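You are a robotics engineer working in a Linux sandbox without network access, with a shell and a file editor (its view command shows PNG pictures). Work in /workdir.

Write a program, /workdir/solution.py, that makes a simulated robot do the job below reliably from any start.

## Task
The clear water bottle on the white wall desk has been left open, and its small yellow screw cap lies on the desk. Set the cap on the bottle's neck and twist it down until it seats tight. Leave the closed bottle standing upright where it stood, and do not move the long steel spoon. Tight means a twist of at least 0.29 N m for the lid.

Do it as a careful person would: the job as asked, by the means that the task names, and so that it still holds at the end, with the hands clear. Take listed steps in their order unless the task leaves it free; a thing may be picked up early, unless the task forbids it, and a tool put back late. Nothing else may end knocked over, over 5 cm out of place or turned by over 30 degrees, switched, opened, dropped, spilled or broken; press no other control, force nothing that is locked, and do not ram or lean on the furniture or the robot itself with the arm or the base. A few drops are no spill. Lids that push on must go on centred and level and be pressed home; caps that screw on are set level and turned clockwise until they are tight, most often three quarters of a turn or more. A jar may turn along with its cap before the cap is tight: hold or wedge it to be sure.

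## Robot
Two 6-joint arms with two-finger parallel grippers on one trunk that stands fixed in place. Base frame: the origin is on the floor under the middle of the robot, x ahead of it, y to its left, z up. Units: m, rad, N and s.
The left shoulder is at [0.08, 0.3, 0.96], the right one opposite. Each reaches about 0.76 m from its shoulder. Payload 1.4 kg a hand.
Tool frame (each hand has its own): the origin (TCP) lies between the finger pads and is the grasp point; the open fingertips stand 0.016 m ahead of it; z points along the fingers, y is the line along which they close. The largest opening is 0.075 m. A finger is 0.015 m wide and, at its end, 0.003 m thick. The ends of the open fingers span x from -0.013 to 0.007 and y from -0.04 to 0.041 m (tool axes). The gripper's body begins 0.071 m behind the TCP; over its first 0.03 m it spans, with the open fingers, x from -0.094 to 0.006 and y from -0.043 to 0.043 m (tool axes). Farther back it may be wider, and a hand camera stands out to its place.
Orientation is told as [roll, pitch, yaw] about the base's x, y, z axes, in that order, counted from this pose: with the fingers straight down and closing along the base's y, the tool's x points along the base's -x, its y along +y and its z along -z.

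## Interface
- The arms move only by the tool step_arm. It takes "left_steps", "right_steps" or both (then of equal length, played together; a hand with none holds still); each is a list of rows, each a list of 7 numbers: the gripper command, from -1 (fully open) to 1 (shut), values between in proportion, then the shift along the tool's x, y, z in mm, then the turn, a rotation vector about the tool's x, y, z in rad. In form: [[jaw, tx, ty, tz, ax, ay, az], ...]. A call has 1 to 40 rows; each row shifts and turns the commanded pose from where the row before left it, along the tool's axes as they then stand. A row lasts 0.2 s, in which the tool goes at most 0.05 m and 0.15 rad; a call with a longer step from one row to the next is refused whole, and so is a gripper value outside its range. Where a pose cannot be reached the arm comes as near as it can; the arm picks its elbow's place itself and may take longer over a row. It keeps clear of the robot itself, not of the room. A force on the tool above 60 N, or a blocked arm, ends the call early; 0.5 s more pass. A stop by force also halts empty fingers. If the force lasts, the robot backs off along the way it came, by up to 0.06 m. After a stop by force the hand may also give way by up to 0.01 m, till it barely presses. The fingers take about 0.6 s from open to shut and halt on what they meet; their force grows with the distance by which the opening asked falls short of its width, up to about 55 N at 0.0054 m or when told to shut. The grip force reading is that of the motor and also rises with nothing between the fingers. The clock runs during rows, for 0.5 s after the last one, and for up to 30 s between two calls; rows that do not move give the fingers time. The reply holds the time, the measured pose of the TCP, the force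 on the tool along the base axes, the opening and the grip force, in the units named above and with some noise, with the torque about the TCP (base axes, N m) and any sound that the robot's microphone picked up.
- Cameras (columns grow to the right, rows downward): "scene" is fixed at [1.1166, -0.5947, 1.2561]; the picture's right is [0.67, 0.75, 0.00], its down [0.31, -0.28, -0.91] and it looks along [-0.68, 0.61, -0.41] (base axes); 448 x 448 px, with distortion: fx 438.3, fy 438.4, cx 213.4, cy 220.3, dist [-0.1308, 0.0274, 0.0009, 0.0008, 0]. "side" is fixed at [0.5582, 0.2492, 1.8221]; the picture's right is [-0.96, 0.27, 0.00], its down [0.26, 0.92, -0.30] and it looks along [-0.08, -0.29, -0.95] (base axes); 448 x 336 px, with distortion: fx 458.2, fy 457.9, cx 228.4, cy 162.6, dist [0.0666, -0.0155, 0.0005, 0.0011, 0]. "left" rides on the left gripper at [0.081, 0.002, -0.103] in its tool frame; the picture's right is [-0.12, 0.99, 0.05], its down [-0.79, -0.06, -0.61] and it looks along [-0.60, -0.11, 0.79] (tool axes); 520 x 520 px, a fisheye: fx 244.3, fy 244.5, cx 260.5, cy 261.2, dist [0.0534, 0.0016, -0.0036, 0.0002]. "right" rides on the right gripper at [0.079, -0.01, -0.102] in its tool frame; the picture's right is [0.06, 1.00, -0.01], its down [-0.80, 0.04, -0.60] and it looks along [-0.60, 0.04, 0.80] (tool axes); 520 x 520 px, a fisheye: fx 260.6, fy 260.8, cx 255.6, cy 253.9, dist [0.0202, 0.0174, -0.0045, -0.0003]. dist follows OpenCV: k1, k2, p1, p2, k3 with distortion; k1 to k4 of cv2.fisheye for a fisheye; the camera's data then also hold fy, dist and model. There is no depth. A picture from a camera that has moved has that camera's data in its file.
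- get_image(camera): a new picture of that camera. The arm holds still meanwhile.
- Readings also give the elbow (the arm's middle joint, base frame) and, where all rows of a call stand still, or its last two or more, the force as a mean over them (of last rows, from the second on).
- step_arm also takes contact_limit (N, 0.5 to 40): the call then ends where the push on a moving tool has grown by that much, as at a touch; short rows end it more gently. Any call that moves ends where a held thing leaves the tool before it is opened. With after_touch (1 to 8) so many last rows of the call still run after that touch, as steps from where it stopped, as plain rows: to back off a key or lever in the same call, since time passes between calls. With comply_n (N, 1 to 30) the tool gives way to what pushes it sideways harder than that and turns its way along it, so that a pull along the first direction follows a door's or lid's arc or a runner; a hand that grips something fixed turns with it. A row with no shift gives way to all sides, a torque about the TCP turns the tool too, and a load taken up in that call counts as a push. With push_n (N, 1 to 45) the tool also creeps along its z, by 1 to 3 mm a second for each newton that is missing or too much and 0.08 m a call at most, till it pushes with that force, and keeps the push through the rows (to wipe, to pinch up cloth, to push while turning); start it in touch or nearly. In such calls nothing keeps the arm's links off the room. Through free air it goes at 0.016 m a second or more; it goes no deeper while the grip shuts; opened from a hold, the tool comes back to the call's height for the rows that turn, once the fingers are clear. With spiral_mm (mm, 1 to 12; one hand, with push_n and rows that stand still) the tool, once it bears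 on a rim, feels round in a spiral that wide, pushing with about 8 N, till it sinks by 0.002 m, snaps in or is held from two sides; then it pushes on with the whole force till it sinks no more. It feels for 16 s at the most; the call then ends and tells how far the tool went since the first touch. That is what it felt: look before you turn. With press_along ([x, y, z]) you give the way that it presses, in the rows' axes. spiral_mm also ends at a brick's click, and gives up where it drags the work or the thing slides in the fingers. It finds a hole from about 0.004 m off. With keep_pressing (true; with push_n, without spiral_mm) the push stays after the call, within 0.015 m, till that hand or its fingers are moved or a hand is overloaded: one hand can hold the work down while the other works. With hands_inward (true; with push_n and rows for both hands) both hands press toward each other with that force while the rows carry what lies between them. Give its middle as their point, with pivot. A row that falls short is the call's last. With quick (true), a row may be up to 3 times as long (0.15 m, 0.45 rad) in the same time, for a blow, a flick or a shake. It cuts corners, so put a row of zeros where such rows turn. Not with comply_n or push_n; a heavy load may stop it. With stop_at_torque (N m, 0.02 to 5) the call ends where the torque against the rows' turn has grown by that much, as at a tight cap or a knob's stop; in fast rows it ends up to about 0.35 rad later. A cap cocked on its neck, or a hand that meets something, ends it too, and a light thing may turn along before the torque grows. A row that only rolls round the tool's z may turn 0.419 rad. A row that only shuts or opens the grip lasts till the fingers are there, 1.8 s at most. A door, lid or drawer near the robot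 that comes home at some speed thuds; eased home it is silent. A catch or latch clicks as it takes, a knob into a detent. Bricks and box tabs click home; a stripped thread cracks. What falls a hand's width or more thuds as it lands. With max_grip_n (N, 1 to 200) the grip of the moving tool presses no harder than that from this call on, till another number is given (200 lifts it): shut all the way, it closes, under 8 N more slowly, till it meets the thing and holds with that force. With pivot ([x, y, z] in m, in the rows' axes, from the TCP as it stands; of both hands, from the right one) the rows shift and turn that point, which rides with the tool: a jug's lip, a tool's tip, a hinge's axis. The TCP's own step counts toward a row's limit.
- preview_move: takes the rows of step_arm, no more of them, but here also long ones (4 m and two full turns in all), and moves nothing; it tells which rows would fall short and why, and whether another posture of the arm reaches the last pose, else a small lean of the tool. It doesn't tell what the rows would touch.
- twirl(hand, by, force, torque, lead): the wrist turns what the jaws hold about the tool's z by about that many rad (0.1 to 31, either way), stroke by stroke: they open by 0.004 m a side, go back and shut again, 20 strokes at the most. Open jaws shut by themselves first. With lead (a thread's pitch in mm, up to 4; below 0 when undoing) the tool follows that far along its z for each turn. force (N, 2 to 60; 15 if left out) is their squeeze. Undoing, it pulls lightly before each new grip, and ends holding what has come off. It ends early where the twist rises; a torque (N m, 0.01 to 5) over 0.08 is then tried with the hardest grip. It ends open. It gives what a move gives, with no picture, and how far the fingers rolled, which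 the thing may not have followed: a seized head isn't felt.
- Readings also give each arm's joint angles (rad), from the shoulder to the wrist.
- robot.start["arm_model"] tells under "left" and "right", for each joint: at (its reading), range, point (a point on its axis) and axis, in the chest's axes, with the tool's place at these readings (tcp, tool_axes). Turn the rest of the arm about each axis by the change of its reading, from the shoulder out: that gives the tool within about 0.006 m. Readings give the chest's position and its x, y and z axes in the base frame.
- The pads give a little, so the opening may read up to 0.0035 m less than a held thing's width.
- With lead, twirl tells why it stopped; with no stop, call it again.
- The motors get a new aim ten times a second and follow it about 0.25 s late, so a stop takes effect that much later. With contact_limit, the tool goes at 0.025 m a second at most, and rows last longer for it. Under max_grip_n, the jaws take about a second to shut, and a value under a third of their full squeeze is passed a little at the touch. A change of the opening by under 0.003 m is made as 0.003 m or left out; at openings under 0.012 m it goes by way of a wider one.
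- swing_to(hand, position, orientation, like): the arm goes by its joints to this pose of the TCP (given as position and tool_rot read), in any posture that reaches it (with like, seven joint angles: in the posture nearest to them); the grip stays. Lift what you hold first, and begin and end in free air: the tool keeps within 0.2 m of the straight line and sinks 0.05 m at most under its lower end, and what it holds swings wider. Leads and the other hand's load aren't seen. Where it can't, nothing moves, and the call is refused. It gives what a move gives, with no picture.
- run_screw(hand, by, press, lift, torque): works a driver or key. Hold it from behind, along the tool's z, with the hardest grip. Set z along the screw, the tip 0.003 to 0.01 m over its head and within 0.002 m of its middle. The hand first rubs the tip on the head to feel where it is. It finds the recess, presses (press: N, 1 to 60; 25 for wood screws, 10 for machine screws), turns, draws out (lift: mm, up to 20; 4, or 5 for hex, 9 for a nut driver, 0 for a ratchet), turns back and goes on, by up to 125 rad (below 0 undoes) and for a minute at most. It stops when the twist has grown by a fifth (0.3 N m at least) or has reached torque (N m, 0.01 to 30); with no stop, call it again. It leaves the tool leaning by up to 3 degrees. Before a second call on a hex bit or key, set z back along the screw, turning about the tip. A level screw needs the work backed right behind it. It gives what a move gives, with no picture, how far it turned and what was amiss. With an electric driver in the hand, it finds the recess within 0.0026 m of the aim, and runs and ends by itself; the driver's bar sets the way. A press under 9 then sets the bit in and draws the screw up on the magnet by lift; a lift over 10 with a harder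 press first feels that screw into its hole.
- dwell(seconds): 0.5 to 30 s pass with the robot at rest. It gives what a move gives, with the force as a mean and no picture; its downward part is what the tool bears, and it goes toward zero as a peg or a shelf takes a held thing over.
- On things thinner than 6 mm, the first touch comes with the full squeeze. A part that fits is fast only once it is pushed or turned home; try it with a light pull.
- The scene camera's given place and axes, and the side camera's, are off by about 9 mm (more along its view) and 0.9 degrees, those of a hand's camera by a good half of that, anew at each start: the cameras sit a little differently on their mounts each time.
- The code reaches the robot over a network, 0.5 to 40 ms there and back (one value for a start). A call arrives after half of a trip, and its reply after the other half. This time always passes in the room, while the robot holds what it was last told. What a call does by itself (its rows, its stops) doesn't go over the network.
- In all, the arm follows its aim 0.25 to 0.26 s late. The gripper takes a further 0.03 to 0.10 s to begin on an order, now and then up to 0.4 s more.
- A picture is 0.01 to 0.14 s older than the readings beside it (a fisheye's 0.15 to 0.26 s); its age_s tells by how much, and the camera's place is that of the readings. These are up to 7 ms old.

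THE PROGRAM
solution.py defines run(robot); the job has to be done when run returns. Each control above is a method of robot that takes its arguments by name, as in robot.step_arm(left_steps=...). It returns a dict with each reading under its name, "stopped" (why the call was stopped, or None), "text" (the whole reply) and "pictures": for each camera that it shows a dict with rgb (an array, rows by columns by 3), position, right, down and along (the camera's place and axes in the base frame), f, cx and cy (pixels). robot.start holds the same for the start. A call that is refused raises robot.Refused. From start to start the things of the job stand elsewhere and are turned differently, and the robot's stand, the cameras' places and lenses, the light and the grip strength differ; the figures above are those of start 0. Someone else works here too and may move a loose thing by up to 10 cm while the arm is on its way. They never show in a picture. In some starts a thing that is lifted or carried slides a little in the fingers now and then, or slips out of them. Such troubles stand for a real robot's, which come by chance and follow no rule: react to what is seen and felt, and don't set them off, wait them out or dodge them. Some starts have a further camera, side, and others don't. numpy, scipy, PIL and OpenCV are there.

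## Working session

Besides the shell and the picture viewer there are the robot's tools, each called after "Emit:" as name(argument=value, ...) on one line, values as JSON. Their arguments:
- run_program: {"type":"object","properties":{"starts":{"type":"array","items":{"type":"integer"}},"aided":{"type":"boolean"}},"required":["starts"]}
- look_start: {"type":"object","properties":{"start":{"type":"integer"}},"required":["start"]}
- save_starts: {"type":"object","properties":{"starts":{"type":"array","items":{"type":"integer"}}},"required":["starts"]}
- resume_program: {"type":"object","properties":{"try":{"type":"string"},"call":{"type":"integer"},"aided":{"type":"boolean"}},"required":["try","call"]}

Start 0 reads:
time_s: 0.0
left_position: [0.3987, 0.3034, 0.8867]
left_tool_rot: [0.007, -0.007, 0.0]
left_contact_force: [0.7, 0.2, 0.3]
left_moment: [0.02, -0.03, 0.0]
left_width: 0.075
left_grip_force: 0.1
left_joint angles: [-0.005, 0.464, 0.0, 1.623, 1.047, 1.578, -0.005]
left_elbow: [0.198, 0.301, 1.1959]
right_position: [0.3979, -0.2998, 0.8855]
right_tool_rot: [-0.006, -0.007, 0.009]
right_contact_force: [-0.6, -0.2, 0.0]
right_moment: [0.01, 0.0, 0.03]
right_width: 0.075
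right_grip_force: 0.0
right_joint angles: [0.003, 0.463, 0.0, 1.63, 1.042, 1.576, -0.005]
right_elbow: [0.198, -0.2991, 1.196]
chest position: [-0.0001, 0.0, 0.9598]
chest axes: [[1.0, 0.0, 0.0], [0.0, 1.0, 0.0], [0.0, 0.0, 1.0]]
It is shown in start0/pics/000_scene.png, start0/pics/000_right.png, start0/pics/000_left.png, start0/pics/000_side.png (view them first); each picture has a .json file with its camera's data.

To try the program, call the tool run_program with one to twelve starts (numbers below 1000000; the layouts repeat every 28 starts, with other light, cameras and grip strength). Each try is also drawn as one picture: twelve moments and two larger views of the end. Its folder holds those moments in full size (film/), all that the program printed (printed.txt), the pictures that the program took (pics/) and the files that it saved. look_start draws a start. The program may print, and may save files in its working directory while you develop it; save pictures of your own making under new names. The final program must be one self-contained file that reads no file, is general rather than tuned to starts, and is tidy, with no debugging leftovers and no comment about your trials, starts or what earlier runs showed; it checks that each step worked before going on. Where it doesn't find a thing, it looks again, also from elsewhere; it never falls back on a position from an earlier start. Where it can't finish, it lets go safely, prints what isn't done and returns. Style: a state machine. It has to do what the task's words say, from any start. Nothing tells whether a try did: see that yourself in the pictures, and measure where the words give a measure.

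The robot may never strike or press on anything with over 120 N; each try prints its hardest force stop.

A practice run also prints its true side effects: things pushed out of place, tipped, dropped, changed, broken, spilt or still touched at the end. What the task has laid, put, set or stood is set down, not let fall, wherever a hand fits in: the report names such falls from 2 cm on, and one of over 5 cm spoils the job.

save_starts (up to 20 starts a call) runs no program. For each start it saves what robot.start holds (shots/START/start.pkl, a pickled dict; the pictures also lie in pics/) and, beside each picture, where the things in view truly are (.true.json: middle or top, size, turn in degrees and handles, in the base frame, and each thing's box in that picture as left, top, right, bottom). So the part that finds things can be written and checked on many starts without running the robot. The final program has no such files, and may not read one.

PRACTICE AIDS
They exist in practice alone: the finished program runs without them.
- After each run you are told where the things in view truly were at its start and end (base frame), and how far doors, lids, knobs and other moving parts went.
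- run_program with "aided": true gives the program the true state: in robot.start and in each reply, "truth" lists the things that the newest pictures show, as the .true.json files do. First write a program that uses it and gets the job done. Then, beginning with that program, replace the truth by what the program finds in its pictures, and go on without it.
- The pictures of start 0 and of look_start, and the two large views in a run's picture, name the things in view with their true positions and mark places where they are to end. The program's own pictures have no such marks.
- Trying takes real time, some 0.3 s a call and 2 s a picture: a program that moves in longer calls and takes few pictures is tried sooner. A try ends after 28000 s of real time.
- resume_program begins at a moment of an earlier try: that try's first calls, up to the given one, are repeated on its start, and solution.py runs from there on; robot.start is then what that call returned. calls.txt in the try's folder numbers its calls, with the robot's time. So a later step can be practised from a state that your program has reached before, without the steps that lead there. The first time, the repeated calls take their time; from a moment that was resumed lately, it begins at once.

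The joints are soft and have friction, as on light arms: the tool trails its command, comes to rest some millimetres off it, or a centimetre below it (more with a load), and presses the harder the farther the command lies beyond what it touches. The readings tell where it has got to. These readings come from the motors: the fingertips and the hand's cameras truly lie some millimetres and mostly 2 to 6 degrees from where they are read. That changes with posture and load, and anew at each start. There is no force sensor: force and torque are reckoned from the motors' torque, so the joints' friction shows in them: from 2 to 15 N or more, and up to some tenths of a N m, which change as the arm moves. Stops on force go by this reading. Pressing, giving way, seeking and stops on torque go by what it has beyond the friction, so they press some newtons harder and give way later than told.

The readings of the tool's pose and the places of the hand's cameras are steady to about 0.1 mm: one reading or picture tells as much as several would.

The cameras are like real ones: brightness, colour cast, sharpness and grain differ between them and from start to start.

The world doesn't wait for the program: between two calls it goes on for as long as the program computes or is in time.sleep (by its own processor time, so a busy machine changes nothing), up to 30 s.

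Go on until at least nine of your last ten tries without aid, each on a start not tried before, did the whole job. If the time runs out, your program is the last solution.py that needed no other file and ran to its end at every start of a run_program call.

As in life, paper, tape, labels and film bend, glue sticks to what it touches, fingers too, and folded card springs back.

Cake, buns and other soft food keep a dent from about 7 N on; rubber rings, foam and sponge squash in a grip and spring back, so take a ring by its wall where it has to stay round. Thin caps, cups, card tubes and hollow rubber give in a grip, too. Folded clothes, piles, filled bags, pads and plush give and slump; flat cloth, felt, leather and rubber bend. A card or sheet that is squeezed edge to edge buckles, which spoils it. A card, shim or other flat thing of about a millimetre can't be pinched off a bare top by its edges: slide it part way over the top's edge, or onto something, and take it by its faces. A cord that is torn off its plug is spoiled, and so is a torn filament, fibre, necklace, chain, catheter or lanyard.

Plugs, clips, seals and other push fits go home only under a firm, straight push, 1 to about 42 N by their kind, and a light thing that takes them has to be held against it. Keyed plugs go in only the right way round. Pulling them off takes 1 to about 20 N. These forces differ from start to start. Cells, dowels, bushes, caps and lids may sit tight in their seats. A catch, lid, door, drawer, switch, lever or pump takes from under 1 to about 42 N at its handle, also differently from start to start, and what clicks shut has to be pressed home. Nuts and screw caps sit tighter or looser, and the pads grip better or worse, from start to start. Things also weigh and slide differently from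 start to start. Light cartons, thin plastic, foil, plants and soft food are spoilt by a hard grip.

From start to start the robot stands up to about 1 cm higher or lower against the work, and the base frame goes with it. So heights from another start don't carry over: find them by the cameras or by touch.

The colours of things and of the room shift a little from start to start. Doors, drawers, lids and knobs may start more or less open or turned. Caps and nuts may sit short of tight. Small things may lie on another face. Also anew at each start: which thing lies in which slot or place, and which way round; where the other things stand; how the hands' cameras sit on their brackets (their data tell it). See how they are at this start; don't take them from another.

```bash
cd /workdir; ls -laR . | head -60; for f in start0/pics/*.json; do echo $f; cat $f; echo; done; python3 -V; nproc; free -g; pip list 2>/dev/null | head -50
```

```text
.:
total 16
drwxr-xr-x  4 agent agent 4096 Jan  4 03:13 .
drwxr-xr-x 22 root  root  4096 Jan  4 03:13 ..
drwxr-xr-x  2 agent agent 4096 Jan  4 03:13 pics
drwxr-xr-x  3 agent agent 4096 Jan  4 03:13 start0

./pics:
total 8
drwxr-xr-x 2 agent agent 4096 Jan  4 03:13 .
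drwxr-xr-x 4 agent agent 4096 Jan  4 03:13 ..

./start0:
total 12
drwxr-xr-x 3 agent agent 4096 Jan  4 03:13 .
drwxr-xr-x 4 agent agent 4096 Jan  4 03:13 ..
drwxr-xr-x 2 agent agent 4096 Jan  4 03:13 pics

./start0/pics:
total 1360
drwxr-xr-x 2 agent agent   4096 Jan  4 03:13 .
drwxr-xr-x 3 agent agent   4096 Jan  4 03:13 ..
-rw-r--r-- 1 agent agent    274 Jan  1  1970 000_left.json
-rw-r--r-- 1 agent agent 395446 Jan  1  1970 000_left.png
-rw-r--r-- 1 agent agent    276 Jan  1  1970 000_right.json
-rw-r--r-- 1 agent agent 393699 Jan  1  1970 000_right.png
-rw-r--r-- 1 agent agent    276 Jan  1  1970 000_scene.json
-rw-r--r-- 1 agent agent 332253 Jan  1  1970 000_scene.png
-rw-r--r-- 1 agent agent    276 Jan  1  1970 000_side.json
-rw-r--r-- 1 agent agent 237096 Jan  1  1970 000_side.png
start0/pics/000_left.json
{"position": [0.3171, 0.3048, 0.9892], "right": [0.1184, 0.9919, -0.0469], "down": [0.7867, -0.0649, 0.614], "along": [0.6059, -0.1096, -0.788], "f": 244.3, "cx": 260.5, "cy": 261.2, "fy": 244.5, "dist": [0.0534, 0.0016, -0.0036, 0.0002], "model": "fisheye", "age_s": 0.231}
start0/pics/000_right.json
{"position": [0.3191, -0.3103, 0.9863], "right": [-0.0666, 0.9978, 0.0053], "down": [0.7929, 0.0496, 0.6072], "along": [0.6057, 0.0447, -0.7945], "f": 260.6, "cx": 255.6, "cy": 253.9, "fy": 260.8, "dist": [0.0202, 0.0174, -0.0045, -0.0003], "model": "fisheye", "age_s": 0.222}
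start0/pics/000_scene.json
{"position": [1.1166, -0.5947, 1.2561], "right": [0.6661, 0.7459, 0.0], "down": [0.3083, -0.2753, -0.9106], "along": [-0.6792, 0.6065, -0.4134], "f": 438.3, "cx": 213.4, "cy": 220.3, "fy": 438.4, "dist": [-0.1308, 0.0274, 0.0009, 0.0008, 0], "model": "radial", "age_s": 0.068}
start0/pics/000_side.json
{"position": [0.5582, 0.2492, 1.8221], "right": [-0.9633, 0.2685, 0.0], "down": [0.2559, 0.9181, -0.3028], "along": [-0.0813, -0.2917, -0.9531], "f": 458.2, "cx": 228.4, "cy": 162.6, "fy": 457.9, "dist": [0.0666, -0.0155, 0.0005, 0.0011, 0], "model": "radial", "age_s": 0.097}
Python 3.13.15
2
               total        used        free      shared  buff/cache   available
Mem:               3           0           3           0           0           3
Swap:              0           0           0
```

View /workdir/start0/pics/000_scene.png

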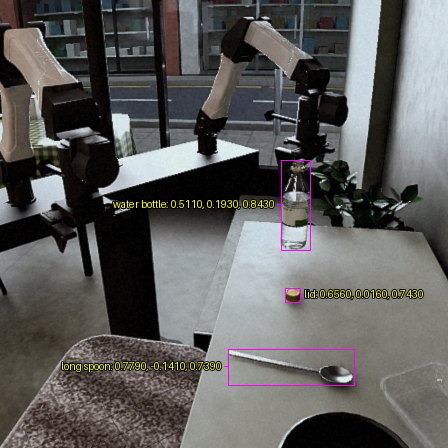

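View /workdir/start0/pics/000_right.png

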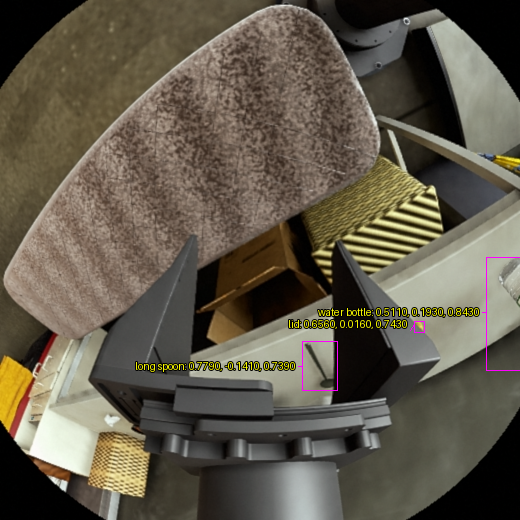

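View /workdir/start0/pics/000_left.png

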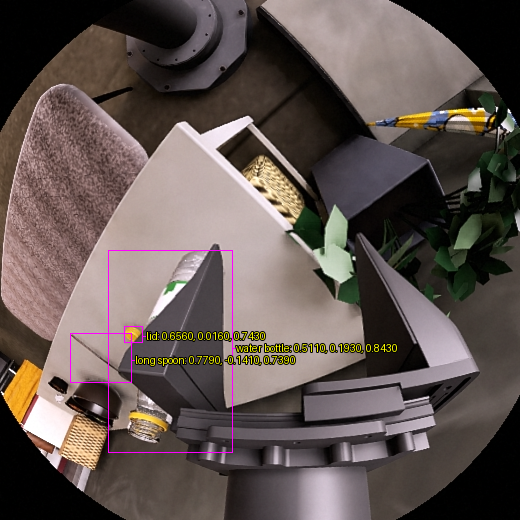

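View /workdir/start0/pics/000_side.png

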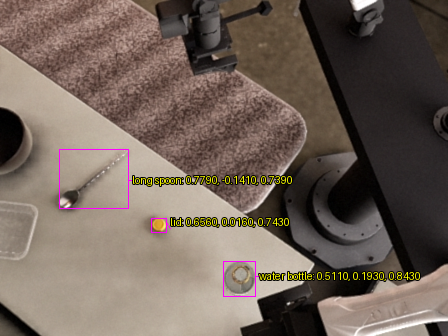

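Emit:
save_starts(starts=[0,1,2,3,4,5,6,7,8,9,10,11,12,13,14,15,16,17,18,19])

```text
shots/0: start.pkl, pics/000_scene.true.json, pics/000_right.true.json, pics/000_left.true.json, pics/000_side.true.json
shots/1: start.pkl, pics/000_scene.true.json, pics/000_right.true.json, pics/000_left.true.json, pics/000_side.true.json
shots/2: start.pkl, pics/000_scene.true.json, pics/000_right.true.json, pics/000_left.true.json, pics/000_side.true.json
shots/3: start.pkl, pics/000_scene.true.json, pics/000_right.true.json, pics/000_left.true.json, pics/000_side.true.json
shots/4: start.pkl, pics/000_scene.true.json, pics/000_right.true.json, pics/000_left.true.json, pics/000_side.true.json
shots/5: start.pkl, pics/000_scene.true.json, pics/000_right.true.json, pics/000_left.true.json, pics/000_side.true.json
shots/6: start.pkl, pics/000_scene.true.json, pics/000_right.true.json, pics/000_left.true.json, pics/000_side.true.json
shots/7: start.pkl, pics/000_scene.true.json, pics/000_right.true.json, pics/000_left.true.json, pics/000_side.true.json
shots/8: start.pkl, pics/000_scene.true.json, pics/000_right.true.json, pics/000_left.true.json, pics/000_side.true.json
shots/9: start.pkl, pics/000_scene.true.json, pics/000_right.true.json, pics/000_left.true.json, pics/000_side.true.json
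shots/10: start.pkl, pics/000_scene.true.json, pics/000_right.true.json, pics/000_left.true.json, pics/000_side.true.json
shots/11: start.pkl, pics/000_scene.true.json, pics/000_right.true.json, pics/000_left.true.json, pics/000_side.true.json
shots/12: start.pkl, pics/000_scene.true.json, pics/000_right.true.json, pics/000_left.true.json, pics/000_side.true.json
shots/13: start.pkl, pics/000_scene.true.json, pics/000_right.true.json, pics/000_left.true.json, pics/000_side.true.json
shots/14: start.pkl, pics/000_scene.true.json, pics/000_right.true.json, pics/000_left.true.json, pics/000_side.true.json
shots/15: start.pkl, pics/000_scene.true.json, pics/000_right.true.json, pics/000_left.true.json, pics/000_side.true.json
shots/16: start.pkl, pics/000_scene.true.json, pics/000_right.true.json, pics/000_left.true.json, pics/000_side.true.json
shots/17: start.pkl, pics/000_scene.true.json, pics/000_right.true.json, pics/000_left.true.json, pics/000_side.true.json
shots/18: start.pkl, pics/000_scene.true.json, pics/000_right.true.json, pics/000_left.true.json, pics/000_side.true.json
shots/19: start.pkl, pics/000_scene.true.json, pics/000_right.true.json, pics/000_left.true.json, pics/000_side.true.json
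```

```bash
cd /workdir; ls -R shots/0 shots/1; cat shots/0/pics/000_scene.true.json; echo; cat shots/0/pics/000_left.true.json; echo; python3 -c "
import pickle,pprint
d=pickle.load(open('shots/0/start.pkl','rb'))
for k,v in d.items():
    if k=='pictures':
        for c,p in v.items(): print(c,{a:(b if a!='rgb' else b.shape) for a,b in p.items()})
    else: print(k, repr(v))
"; python3 -c "
import cv2,scipy,numpy,PIL;print(cv2.__version__,scipy.__version__,numpy.__version__,PIL.__version__)
import matplotlib"; ls /usr/local/lib/python3.13/site-packages
```

```text
shots/0:
pics
start.pkl

shots/0/pics:
000_left.json
000_left.png
000_left.true.json
000_right.json
000_right.png
000_right.true.json
000_scene.json
000_scene.png
000_scene.true.json
000_side.json
000_side.png
000_side.true.json

shots/1:
pics
start.pkl

shots/1/pics:
000_left.json
000_left.png
000_left.true.json
000_right.json
000_right.png
000_right.true.json
000_scene.json
000_scene.png
000_scene.true.json
000_side.json
000_side.png
000_side.true.json
{"time_s": 0.0, "things": [{"name": "water bottle", "centre": [0.511, 0.193, 0.843], "size": [0.064, 0.064, 0.213], "yaw": 108.0, "tilt": 0, "foot_top_z": [0.737, 0.95], "box": [281, 160, 310, 250]}, {"name": "long spoon", "centre": [0.779, -0.141, 0.739], "size": [0.207, 0.038, 0.007], "yaw": 29.0, "tilt": 1, "foot_top_z": [0.733, 0.745], "box": [228, 349, 354, 385]}, {"name": "lid", "centre": [0.656, 0.016, 0.743], "size": [0.032, 0.032, 0.013], "yaw": -51.0, "tilt": 0, "foot_top_z": [0.737, 0.75], "box": [285, 288, 300, 302]}]}
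{"time_s": 0.0, "things": [{"name": "water bottle", "centre": [0.511, 0.193, 0.843], "size": [0.064, 0.064, 0.213], "yaw": 108.0, "tilt": 0, "foot_top_z": [0.737, 0.95], "box": [108, 250, 232, 452]}, {"name": "long spoon", "centre": [0.779, -0.141, 0.739], "size": [0.207, 0.038, 0.007], "yaw": 29.0, "tilt": 1, "foot_top_z": [0.733, 0.745], "box": [70, 333, 131, 382]}, {"name": "lid", "centre": [0.656, 0.016, 0.743], "size": [0.032, 0.032, 0.013], "yaw": -51.0, "tilt": 0, "foot_top_z": [0.737, 0.75], "box": [124, 326, 142, 342]}]}
stopped None
text 'time_s: 0.0\nleft_position: [0.3987, 0.3034, 0.8867]\nleft_tool_rot: [0.007, -0.007, 0.0]\nleft_contact_force: [0.7, 0.2, 0.3]\nleft_moment: [0.02, -0.03, 0.0]\nleft_width: 0.075\nleft_grip_force: 0.1\nleft_joint angles: [-0.005, 0.464, 0.0, 1.623, 1.047, 1.578, -0.005]\nleft_elbow: [0.198, 0.301, 1.1959]\nright_position: [0.3979, -0.2998, 0.8855]\nright_tool_rot: [-0.006, -0.007, 0.009]\nright_contact_force: [-0.6, -0.2, 0.0]\nright_moment: [0.01, 0.0, 0.03]\nright_width: 0.075\nright_grip_force: 0.0\nright_joint angles: [0.003, 0.463, 0.0, 1.63, 1.042, 1.576, -0.005]\nright_elbow: [0.198, -0.2991, 1.196]\nchest position: [-0.0001, 0.0, 0.9598]\nchest axes: [[1.0, 0.0, 0.0], [0.0, 1.0, 0.0], [0.0, 0.0, 1.0]]'
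time_s 0.0
left_position [0.3987, 0.3034, 0.8867]
left_tool_rot [0.007, -0.007, 0.0]
left_contact_force [0.7, 0.2, 0.3]
left_moment [0.02, -0.03, 0.0]
left_width 0.075
left_grip_force 0.1
left_joint angles [-0.005, 0.464, 0.0, 1.623, 1.047, 1.578, -0.005]
left_elbow [0.198, 0.301, 1.1959]
right_position [0.3979, -0.2998, 0.8855]
right_tool_rot [-0.006, -0.007, 0.009]
right_contact_force [-0.6, -0.2, 0.0]
right_moment [0.01, 0.0, 0.03]
right_width 0.075
right_grip_force 0.0
right_joint angles [0.003, 0.463, 0.0, 1.63, 1.042, 1.576, -0.005]
right_elbow [0.198, -0.2991, 1.196]
chest position [-0.0001, 0.0, 0.9598]
chest axes [[1.0, 0.0, 0.0], [0.0, 1.0, 0.0], [0.0, 0.0, 1.0]]
scene {'position': array([ 1.1166, -0.5947,  1.2561]), 'right': array([0.6661, 0.7459, 0.    ]), 'down': array([ 0.3083, -0.2753, -0.9106]), 'along': array([-0.6792,  0.6065, -0.4134]), 'f': 438.3, 'cx': 213.4, 'cy': 220.3, 'fy': 438.4, 'dist': array([-0.1308,  0.0274,  0.0009,  0.0008,  0.    ]), 'model': 'radial', 'age_s': 0.068, 'rgb': (448, 448, 3)}
right {'position': array([ 0.3191, -0.3103,  0.9863]), 'right': array([-0.0666,  0.9978,  0.0053]), 'down': array([0.7929, 0.0496, 0.6072]), 'along': array([ 0.6057,  0.0447, -0.7945]), 'f': 260.6, 'cx': 255.6, 'cy': 253.9, 'fy': 260.8, 'dist': array([ 0.0202,  0.0174, -0.0045, -0.0003]), 'model': 'fisheye', 'age_s': 0.222, 'rgb': (520, 520, 3)}
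left {'position': array([0.3171, 0.3048, 0.9892]), 'right': array([ 0.1184,  0.9919, -0.0469]), 'down': array([ 0.7867, -0.0649,  0.614 ]), 'along': array([ 0.6059, -0.1096, -0.788 ]), 'f': 244.3, 'cx': 260.5, 'cy': 261.2, 'fy': 244.5, 'dist': array([ 0.0534,  0.0016, -0.0036,  0.0002]), 'model': 'fisheye', 'age_s': 0.231, 'rgb': (520, 520, 3)}
side {'position': array([0.5582, 0.2492, 1.8221]), 'right': array([-0.9633,  0.2685,  0.    ]), 'down': array([ 0.2559,  0.9181, -0.3028]), 'along': array([-0.0813, -0.2917, -0.9531]), 'f': 458.2, 'cx': 228.4, 'cy': 162.6, 'fy': 457.9, 'dist': array([ 0.0666, -0.0155,  0.0005,  0.0011,  0.    ]), 'model': 'radial', 'age_s': 0.097, 'rgb': (336, 448, 3)}
arm_model {'left': {'at': [-0.00576, 0.46408, 0.0, 1.62316, 1.04702, 1.57725, -0.00559], 'range': [[-2.58309, 3.01942], [-1.53589, 2.05949], [0.0, 0.0], [0.03491, 3.05433], [-1.53589, 1.53589], [0.03491, 3.10669], [-2.05949, 2.05949]], 'point': [[0.06, 0.3, -0.0409], [0.08, 0.3001, 0.0], [0.08, 0.3001, 0.0], [0.1982, 0.3008, 0.2361], [0.4408, 0.3022, 0.1673], [0.4809, 0.3025, 0.0936], [0.4416, 0.3025, 0.058]], 'axis': [[0.0, 0.0, -1.0], [-0.0058, 1.0, 0.0], [0.0, 0.0, 0.0], [-0.0058, 1.0, 0.0], [-0.0058, 1.0, 0.0], [1.0, 0.0058, 0.0073], [-0.0073, -0.0066, 1.0]], 'slides': [False, False, False, False, False, False, False], 'tcp': [0.3986, 0.3033, -0.0733], 'tool_axes': [[-1.0, -0.0003, -0.0073], [-0.0003, 1.0, 0.0066], [0.0073, 0.0066, -1.0]]}, 'right': {'at': [0.00384, 0.46304, 0.0, 1.62979, 1.04214, 1.57586, -0.00559], 'range': [[-2.58309, 3.01942], [-1.53589, 2.05949], [0.0, 0.0], [0.03491, 3.05433], [-1.53589, 1.53589], [0.03491, 3.10669], [-2.05949, 2.05949]], 'point': [[0.06, -0.3, -0.0409], [0.08, -0.2999, 0.0], [0.08, -0.2999, 0.0], [0.1979, -0.2994, 0.2362], [0.4402, -0.2985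, 0.166], [0.4802, -0.2984, 0.0923], [0.4409, -0.2987, 0.0567]], 'axis': [[0.0, 0.0, 1.0], [-0.0038, 1.0, 0.0], [0.0, 0.0, 0.0], [-0.0038, 1.0, 0.0], [-0.0038, 1.0, 0.0], [-1.0, -0.0038, -0.0066], [0.0066, -0.005, -1.0]], 'slides': [False, False, False, False, False, False, False], 'tcp': [0.3978, -0.2998, -0.0745], 'tool_axes': [[-0.9999, -0.0093, -0.0066], [-0.0093, 0.9999, -0.0051], [0.0066, -0.005, -1.0]]}}
4.12.0 1.16.1 2.3.5 12.3.0Traceback (most recent call last):
  File "<string>", line 3, in <module>
    import matplotlib
ModuleNotFoundError: No module named 'matplotlib'
```

Emit:
save_starts(starts=[20,21,22,23,24,25,26,27,28,29,30,31,32,33,34,35,36,37,38,39])

```text
shots/20: start.pkl, pics/000_scene.true.json, pics/000_right.true.json, pics/000_left.true.json, pics/000_side.true.json
shots/21: start.pkl, pics/000_scene.true.json, pics/000_right.true.json, pics/000_left.true.json, pics/000_side.true.json
shots/22: start.pkl, pics/000_scene.true.json, pics/000_right.true.json, pics/000_left.true.json, pics/000_side.true.json
shots/23: start.pkl, pics/000_scene.true.json, pics/000_right.true.json, pics/000_left.true.json, pics/000_side.true.json
shots/24: start.pkl, pics/000_scene.true.json, pics/000_right.true.json, pics/000_left.true.json, pics/000_side.true.json
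shots/25: start.pkl, pics/000_scene.true.json, pics/000_right.true.json, pics/000_left.true.json, pics/000_side.true.json
shots/26: start.pkl, pics/000_scene.true.json, pics/000_right.true.json, pics/000_left.true.json, pics/000_side.true.json
shots/27: start.pkl, pics/000_scene.true.json, pics/000_right.true.json, pics/000_left.true.json, pics/000_side.true.json
shots/28: start.pkl, pics/000_scene.true.json, pics/000_right.true.json, pics/000_left.true.json, pics/000_side.true.json
shots/29: start.pkl, pics/000_scene.true.json, pics/000_right.true.json, pics/000_left.true.json, pics/000_side.true.json
shots/30: start.pkl, pics/000_scene.true.json, pics/000_right.true.json, pics/000_left.true.json, pics/000_side.true.json
shots/31: start.pkl, pics/000_scene.true.json, pics/000_right.true.json, pics/000_left.true.json, pics/000_side.true.json
shots/32: start.pkl, pics/000_scene.true.json, pics/000_right.true.json, pics/000_left.true.json, pics/000_side.true.json
shots/33: start.pkl, pics/000_scene.true.json, pics/000_right.true.json, pics/000_left.true.json, pics/000_side.true.json
shots/34: start.pkl, pics/000_scene.true.json, pics/000_right.true.json, pics/000_left.true.json, pics/000_side.true.json
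shots/35: start.pkl, pics/000_scene.true.json, pics/000_right.true.json, pics/000_left.true.json, pics/000_side.true.json
shots/36: start.pkl, pics/000_scene.true.json, pics/000_right.true.json, pics/000_left.true.json, pics/000_side.true.json
shots/37: start.pkl, pics/000_scene.true.json, pics/000_right.true.json, pics/000_left.true.json, pics/000_side.true.json
shots/38: start.pkl, pics/000_scene.true.json, pics/000_right.true.json, pics/000_left.true.json, pics/000_side.true.json
shots/39: start.pkl, pics/000_scene.true.json, pics/000_right.true.json, pics/000_left.true.json, pics/000_side.true.json
```

```bash
cd /workdir; cat > summ.py <<'E'
import pickle,json,glob,os,numpy as np
for s in sorted(int(x) for x in os.listdir('shots')):
    d=pickle.load(open(f'shots/{s}/start.pkl','rb'))
    T={}
    for f in glob.glob(f'shots/{s}/pics/*.true.json'):
        for t in json.load(open(f))['things']: T[t['name']]=t
    b=T.get('water bottle');l=T.get('lid');sp=T.get('long spoon')
    print(s,'B',b['centre'],b['size'],b['foot_top_z'],'L',l['centre'],l['size'],l['tilt'],'S',sp and sp['centre'],sp and sp['yaw'],''.join(c[:2] for c in d['pictures']),np.round(d['pictures']['scene']['position'],2),d['left_position'],d['right_position'], [k for k in T if k not in('water bottle','lid','long spoon')])
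E
python3 summ.py
```

```text
0 B [0.511, 0.193, 0.843] [0.064, 0.064, 0.213] [0.737, 0.95] L [0.656, 0.016, 0.743] [0.032, 0.032, 0.013] 0 S [0.779, -0.141, 0.739] 29.0 scrilesi [ 1.12 -0.59  1.26] [0.3987, 0.3034, 0.8867] [0.3979, -0.2998, 0.8855] []
1 B [0.715, 0.107, 0.839] [0.064, 0.064, 0.213] [0.732, 0.945] L [0.64, 0.021, 0.739] [0.032, 0.032, 0.013] 0 S [0.762, -0.136, 0.734] 28.0 scrilesi [ 1.12 -0.56  1.23] [0.3979, 0.2985, 0.885] [0.3977, -0.2995, 0.8844] []
2 B [0.525, 0.261, 0.841] [0.064, 0.064, 0.213] [0.735, 0.948] L [0.623, 0.132, 0.741] [0.032, 0.032, 0.013] 0 S [0.771, -0.002, 0.737] 38.0 scrilesi [ 0.9  -0.74  1.17] [0.3974, 0.3027, 0.8863] [0.3976, -0.3002, 0.8852] []
3 B [0.553, 0.21, 0.84] [0.064, 0.064, 0.213] [0.733, 0.946] L [0.603, 0.087, 0.74] [0.032, 0.032, 0.013] 0 S [0.742, -0.057, 0.735] 34.0 scrilesi [ 0.88 -0.76  1.12] [0.3982, 0.3031, 0.8856] [0.3988, -0.3015, 0.8846] []Traceback (most recent call last):
  File "/workdir/summ.py", line 8, in <module>
    print(s,'B',b['centre'],b['size'],b['foot_top_z'],'L',l['centre'],l['size'],l['tilt'],'S',sp and sp['centre'],sp and sp['yaw'],''.join(c[:2] for c in d['pictures']),np.round(d['pictures']['scene']['position'],2),d['left_position'],d['right_position'], [k for k in T if k not in('water bottle','lid','long spoon')])
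                                                          ~^^^^^^^^^^
TypeError: 'NoneType' object is not subscriptable
```

```bash
cd /workdir; cat > summ.py <<'E'
import pickle,json,glob,os,numpy as np
for s in sorted(int(x) for x in os.listdir('shots')):
    d=pickle.load(open(f'shots/{s}/start.pkl','rb'))
    T={}
    for f in glob.glob(f'shots/{s}/pics/*.true.json'):
        for t in json.load(open(f))['things']: T[t['name']]=t
    b=T.get('water bottle');l=T.get('lid');sp=T.get('long spoon')
    print(s,'B',b and (b['centre'],b['size'][::2],b['foot_top_z']),'L',l and (l['centre'],l['size'][::2],l['tilt']),'S',sp and sp['centre'],sp and sp['yaw'],''.join(c[:2] for c in d['pictures']),np.round(d['pictures']['scene']['position'],2), [k for k in T if k not in('water bottle','lid','long spoon')])
E
python3 summ.py
cat > mont.py <<'E'
import sys,cv2,numpy as np
def mont(files,cols,out,w=None,labels=None):
    ims=[cv2.imread(f) if isinstance(f,str) else f for f in files]
    ims=[i if i is not None else np.zeros((100,100,3),np.uint8) for i in ims]
    if w: ims=[cv2.resize(i,(w,int(i.shape[0]*w/i.shape[1])),interpolation=cv2.INTER_AREA if w<i.shape[1] else cv2.INTER_CUBIC) for i in ims]
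    H=max(i.shape[0] for i in ims);W=max(i.shape[1] for i in ims)
    rows=(len(ims)+cols-1)//cols
    M=np.zeros((rows*H,cols*W,3),np.uint8)
    for k,i in enumerate(ims):
        y,x=k//cols*H,k%cols*W
        M[y:y+i.shape[0],x:x+i.shape[1]]=i
        if labels: cv2.putText(M,str(labels[k]),(x+4,y+16),0,0.5,(0,0,255),2)
    cv2.imwrite(out,M)
E
python3 -c "
from mont import mont
mont([f'shots/{s}/pics/000_scene.png' for s in range(12)],4,'m1.png',labels=list(range(12)))
mont([f'shots/{s}/pics/000_scene.png' for s in range(12,28)],4,'m2.png',labels=list(range(12,28)))
"
```

```text
0 B ([0.511, 0.193, 0.843], [0.064, 0.213], [0.737, 0.95]) L ([0.656, 0.016, 0.743], [0.032, 0.013], 0) S [0.779, -0.141, 0.739] 29.0 scrilesi [ 1.12 -0.59  1.26] []
1 B ([0.715, 0.107, 0.839], [0.064, 0.213], [0.732, 0.945]) L ([0.64, 0.021, 0.739], [0.032, 0.013], 0) S [0.762, -0.136, 0.734] 28.0 scrilesi [ 1.12 -0.56  1.23] []
2 B ([0.525, 0.261, 0.841], [0.064, 0.213], [0.735, 0.948]) L ([0.623, 0.132, 0.741], [0.032, 0.013], 0) S [0.771, -0.002, 0.737] 38.0 scrilesi [ 0.9  -0.74  1.17] []
3 B ([0.553, 0.21, 0.84], [0.064, 0.213], [0.733, 0.946]) L ([0.603, 0.087, 0.74], [0.032, 0.013], 0) S [0.742, -0.057, 0.735] 34.0 scrilesi [ 0.88 -0.76  1.12] []
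4 B ([0.478, 0.316, 0.841], [0.064, 0.213], [0.735, 0.948]) L None S [0.792, 0.018, 0.737] 39.0 scrilesi [-0.17 -1.11  1.18] []
5 B ([0.505, 0.233, 0.851], [0.064, 0.213], [0.745, 0.958]) L ([0.581, 0.14, 0.751], [0.032, 0.013], 0) S [0.733, 0.01, 0.747] 40.0 scrilesi [ 1.26 -0.22  1.21] []
6 B ([0.519, 0.048, 0.842], [0.064, 0.213], [0.736, 0.949]) L ([0.609, 0.079, 0.742], [0.032, 0.013], 0) S [0.747, -0.066, 0.738] 34.0 scrilesi [ 1.17 -0.43  1.29] []
7 B ([0.579, 0.096, 0.844], [0.064, 0.213], [0.738, 0.951]) L ([0.638, 0.046, 0.744], [0.032, 0.013], 0) S [0.766, -0.108, 0.74] 30.0 scrilesi [ 0.02 -0.72  1.23] []
8 B ([0.584, 0.259, 0.846], [0.064, 0.213], [0.74, 0.953]) L ([0.616, 0.149, 0.746], [0.032, 0.013], 0) S [0.769, 0.021, 0.742] 40.0 scrilesi [ 1.01 -0.67  1.15] []
9 B ([0.65, 0.102, 0.842], [0.064, 0.213], [0.735, 0.948]) L ([0.572, 0.037, 0.742], [0.032, 0.013], 0) S [0.699, -0.117, 0.737] 30.0 scrilesi [ 1.14 -0.4   1.3 ] ['earthenware pot']
10 B ([0.643, 0.192, 0.843], [0.064, 0.213], [0.737, 0.95]) L ([0.659, 0.063, 0.743], [0.032, 0.013], 0) S [0.791, -0.087, 0.739] 32.0 scrilesi [ 1.06 -0.67  1.17] []
11 B ([0.462, 0.267, 0.838], [0.064, 0.213], [0.732, 0.945]) L ([0.622, 0.111, 0.738], [0.032, 0.013], 0) S [0.763, -0.031, 0.734] 35.0 scrilesi [ 1.4  -0.62  1.47] []
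12 B ([0.49, 0.156, 0.839], [0.064, 0.213], [0.733, 0.946]) L ([0.643, 0.091, 0.739], [0.032, 0.013], 0) S [0.783, -0.051, 0.735] 35.0 scrilesi [ 1.26 -0.38  1.19] []
13 B ([0.607, 0.134, 0.84], [0.064, 0.213], [0.733, 0.946]) L ([0.544, 0.076, 0.74], [0.032, 0.013], 0) S [0.686, -0.064, 0.735] 36.0 scrilesi [-0.1  -1.01  1.31] []
14 B ([0.612, 0.228, 0.855], [0.064, 0.213], [0.748, 0.961]) L ([0.623, 0.067, 0.755], [0.032, 0.013], 0) S [0.758, -0.08, 0.75] 33.0 scrilesi [ 1.18 -0.44  1.28] []
15 B ([0.492, 0.118, 0.84], [0.064, 0.213], [0.733, 0.946]) L ([0.558, 0.001, 0.74], [0.032, 0.013], 0) S [0.683, -0.155, 0.735] 29.0 scrilesi [-0.68  1.06  1.31] []
16 B ([0.546, 0.188, 0.855], [0.064, 0.213], [0.749, 0.962]) L ([0.601, 0.084, 0.755], [0.032, 0.013], 0) S [0.74, -0.06, 0.751] 34.0 scrilesi [ 1.13 -0.5   1.26] []
17 B ([0.478, 0.3, 0.849], [0.064, 0.213], [0.743, 0.956]) L ([0.559, 0.1, 0.749], [0.032, 0.013], 0) S [0.71, -0.03, 0.745] 40.0 scrilesi [ 0.06 -1.07  1.32] []
18 B ([0.503, 0.151, 0.847], [0.064, 0.213], [0.74, 0.953]) L ([0.603, 0.053, 0.747], [0.032, 0.013], 0) S [0.737, -0.094, 0.742] 33.0 scrilesi [ 0.04 -0.    1.49] []
19 B ([0.509, 0.021, 0.844], [0.064, 0.213], [0.737, 0.95]) L ([0.589, -0.003, 0.744], [0.032, 0.013], 0) S [0.711, -0.161, 0.739] 28.0 scrilesi [ 1.26 -0.83  1.42] ['earthenware pot']
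20 B ([0.568, 0.261, 0.853], [0.064, 0.213], [0.746, 0.959]) L ([0.604, 0.051, 0.753], [0.032, 0.013], 0) S [0.736, -0.099, 0.748] 32.0 scrilesi [ 1.11 -0.52  1.24] []
21 B ([0.404, 0.036, 0.847], [0.064, 0.213], [0.74, 0.953]) L ([0.562, 0.0, 0.747], [0.032, 0.013], 0) S [0.69, -0.154, 0.742] 30.0 scrilesi [ 0.02 -0.76  1.12] []
22 B ([0.525, 0.261, 0.843], [0.064, 0.213], [0.737, 0.95]) L ([0.581, 0.14, 0.743], [0.032, 0.013], 0) S [0.736, 0.015, 0.739] 42.0 scrilesi [ 1.27 -0.29  1.09] []
23 B ([0.733, 0.126, 0.847], [0.064, 0.213], [0.741, 0.954]) L ([0.662, 0.067, 0.747], [0.032, 0.013], 0) S [0.796, -0.081, 0.743] 33.0 scrilesi [ 0.61 -0.87  1.12] []
24 B ([0.488, -0.135, 0.848], [0.064, 0.213], [0.741, 0.954]) L ([0.483, -0.351, 0.748], [0.032, 0.013], 0) S [0.487, -0.551, 0.743] -9.0 scrilesi [-0.68 -1.37  1.43] ['earthenware pot', 'clear tub']
25 B ([0.571, 0.208, 0.854], [0.064, 0.213], [0.748, 0.961]) L ([0.656, 0.101, 0.754], [0.032, 0.013], 0) S [0.795, -0.043, 0.75] 35.0 scrilesi [ 1.71 -0.9   1.62] []
26 B ([0.611, 0.216, 0.85], [0.064, 0.213], [0.744, 0.957]) L ([0.563, 0.136, 0.75], [0.032, 0.013], 0) S [0.719, 0.011, 0.746] 42.0 scrilesi [ 1.09 -0.46  1.32] []
27 B ([0.456, 0.11, 0.853], [0.064, 0.213], [0.747, 0.96]) L ([0.548, 0.058, 0.753], [0.032, 0.013], 0) S [0.69, -0.082, 0.749] 36.0 scrilesi [ 0.04 -0.01  1.49] []
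28 B ([0.511, 0.193, 0.843], [0.064, 0.213], [0.737, 0.95]) L ([0.656, 0.016, 0.743], [0.032, 0.013], 0) S [0.779, -0.141, 0.739] 29.0 scrilesi [ 1.28 -0.4   1.16] []
29 B ([0.715, 0.107, 0.839], [0.064, 0.213], [0.732, 0.945]) L ([0.64, 0.021, 0.739], [0.032, 0.013], 0) S [0.762, -0.136, 0.734] 28.0 scrilesi [ 1.17 -0.54  1.16] []
30 B ([0.525, 0.261, 0.841], [0.064, 0.213], [0.735, 0.948]) L ([0.623, 0.132, 0.741], [0.032, 0.013], 0) S [0.771, -0.002, 0.737] 38.0 scrilesi [ 0.95 -0.72  1.15] []
31 B ([0.553, 0.21, 0.84], [0.064, 0.213], [0.733, 0.946]) L ([0.603, 0.087, 0.74], [0.032, 0.013], 0) S [0.742, -0.057, 0.735] 34.0 scrilesi [ 1.26 -0.32  1.15] []
32 B ([0.478, 0.316, 0.841], [0.064, 0.213], [0.735, 0.948]) L None S [0.792, 0.018, 0.737] 39.0 scrilesi [-0.42  0.72  1.25] []
33 B ([0.505, 0.233, 0.851], [0.064, 0.213], [0.745, 0.958]) L ([0.581, 0.14, 0.751], [0.032, 0.013], 0) S [0.733, 0.01, 0.747] 40.0 scrilesi [ 1.23 -0.2   1.32] []
34 B ([0.519, 0.048, 0.842], [0.064, 0.213], [0.736, 0.949]) L ([0.609, 0.079, 0.742], [0.032, 0.013], 0) S [0.747, -0.066, 0.738] 34.0 scrilesi [ 1.48 -1.26  1.2 ] []
35 B ([0.579, 0.096, 0.844], [0.064, 0.213], [0.738, 0.951]) L ([0.638, 0.046, 0.744], [0.032, 0.013], 0) S [0.766, -0.108, 0.74] 30.0 scrilesi [-0.11 -0.65  1.11] []
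36 B ([0.584, 0.259, 0.846], [0.064, 0.213], [0.74, 0.953]) L ([0.616, 0.149, 0.746], [0.032, 0.013], 0) S [0.769, 0.021, 0.742] 40.0 scrilesi [ 1.25 -0.29  1.29] []
37 B ([0.65, 0.102, 0.842], [0.064, 0.213], [0.735, 0.948]) L ([0.572, 0.037, 0.742], [0.032, 0.013], 0) S [0.699, -0.117, 0.737] 30.0 scrilesi [ 1.13 -0.49  1.15] []
38 B ([0.643, 0.192, 0.843], [0.064, 0.213], [0.737, 0.95]) L ([0.659, 0.063, 0.743], [0.032, 0.013], 0) S [0.791, -0.087, 0.739] 32.0 scrilesi [ 1.29 -0.3   1.25] []
39 B ([0.462, 0.267, 0.838], [0.064, 0.213], [0.732, 0.945]) L ([0.622, 0.111, 0.738], [0.032, 0.013], 0) S [0.763, -0.031, 0.734] 35.0 scrilesi [ 1.06 -0.62  1.14] []
```

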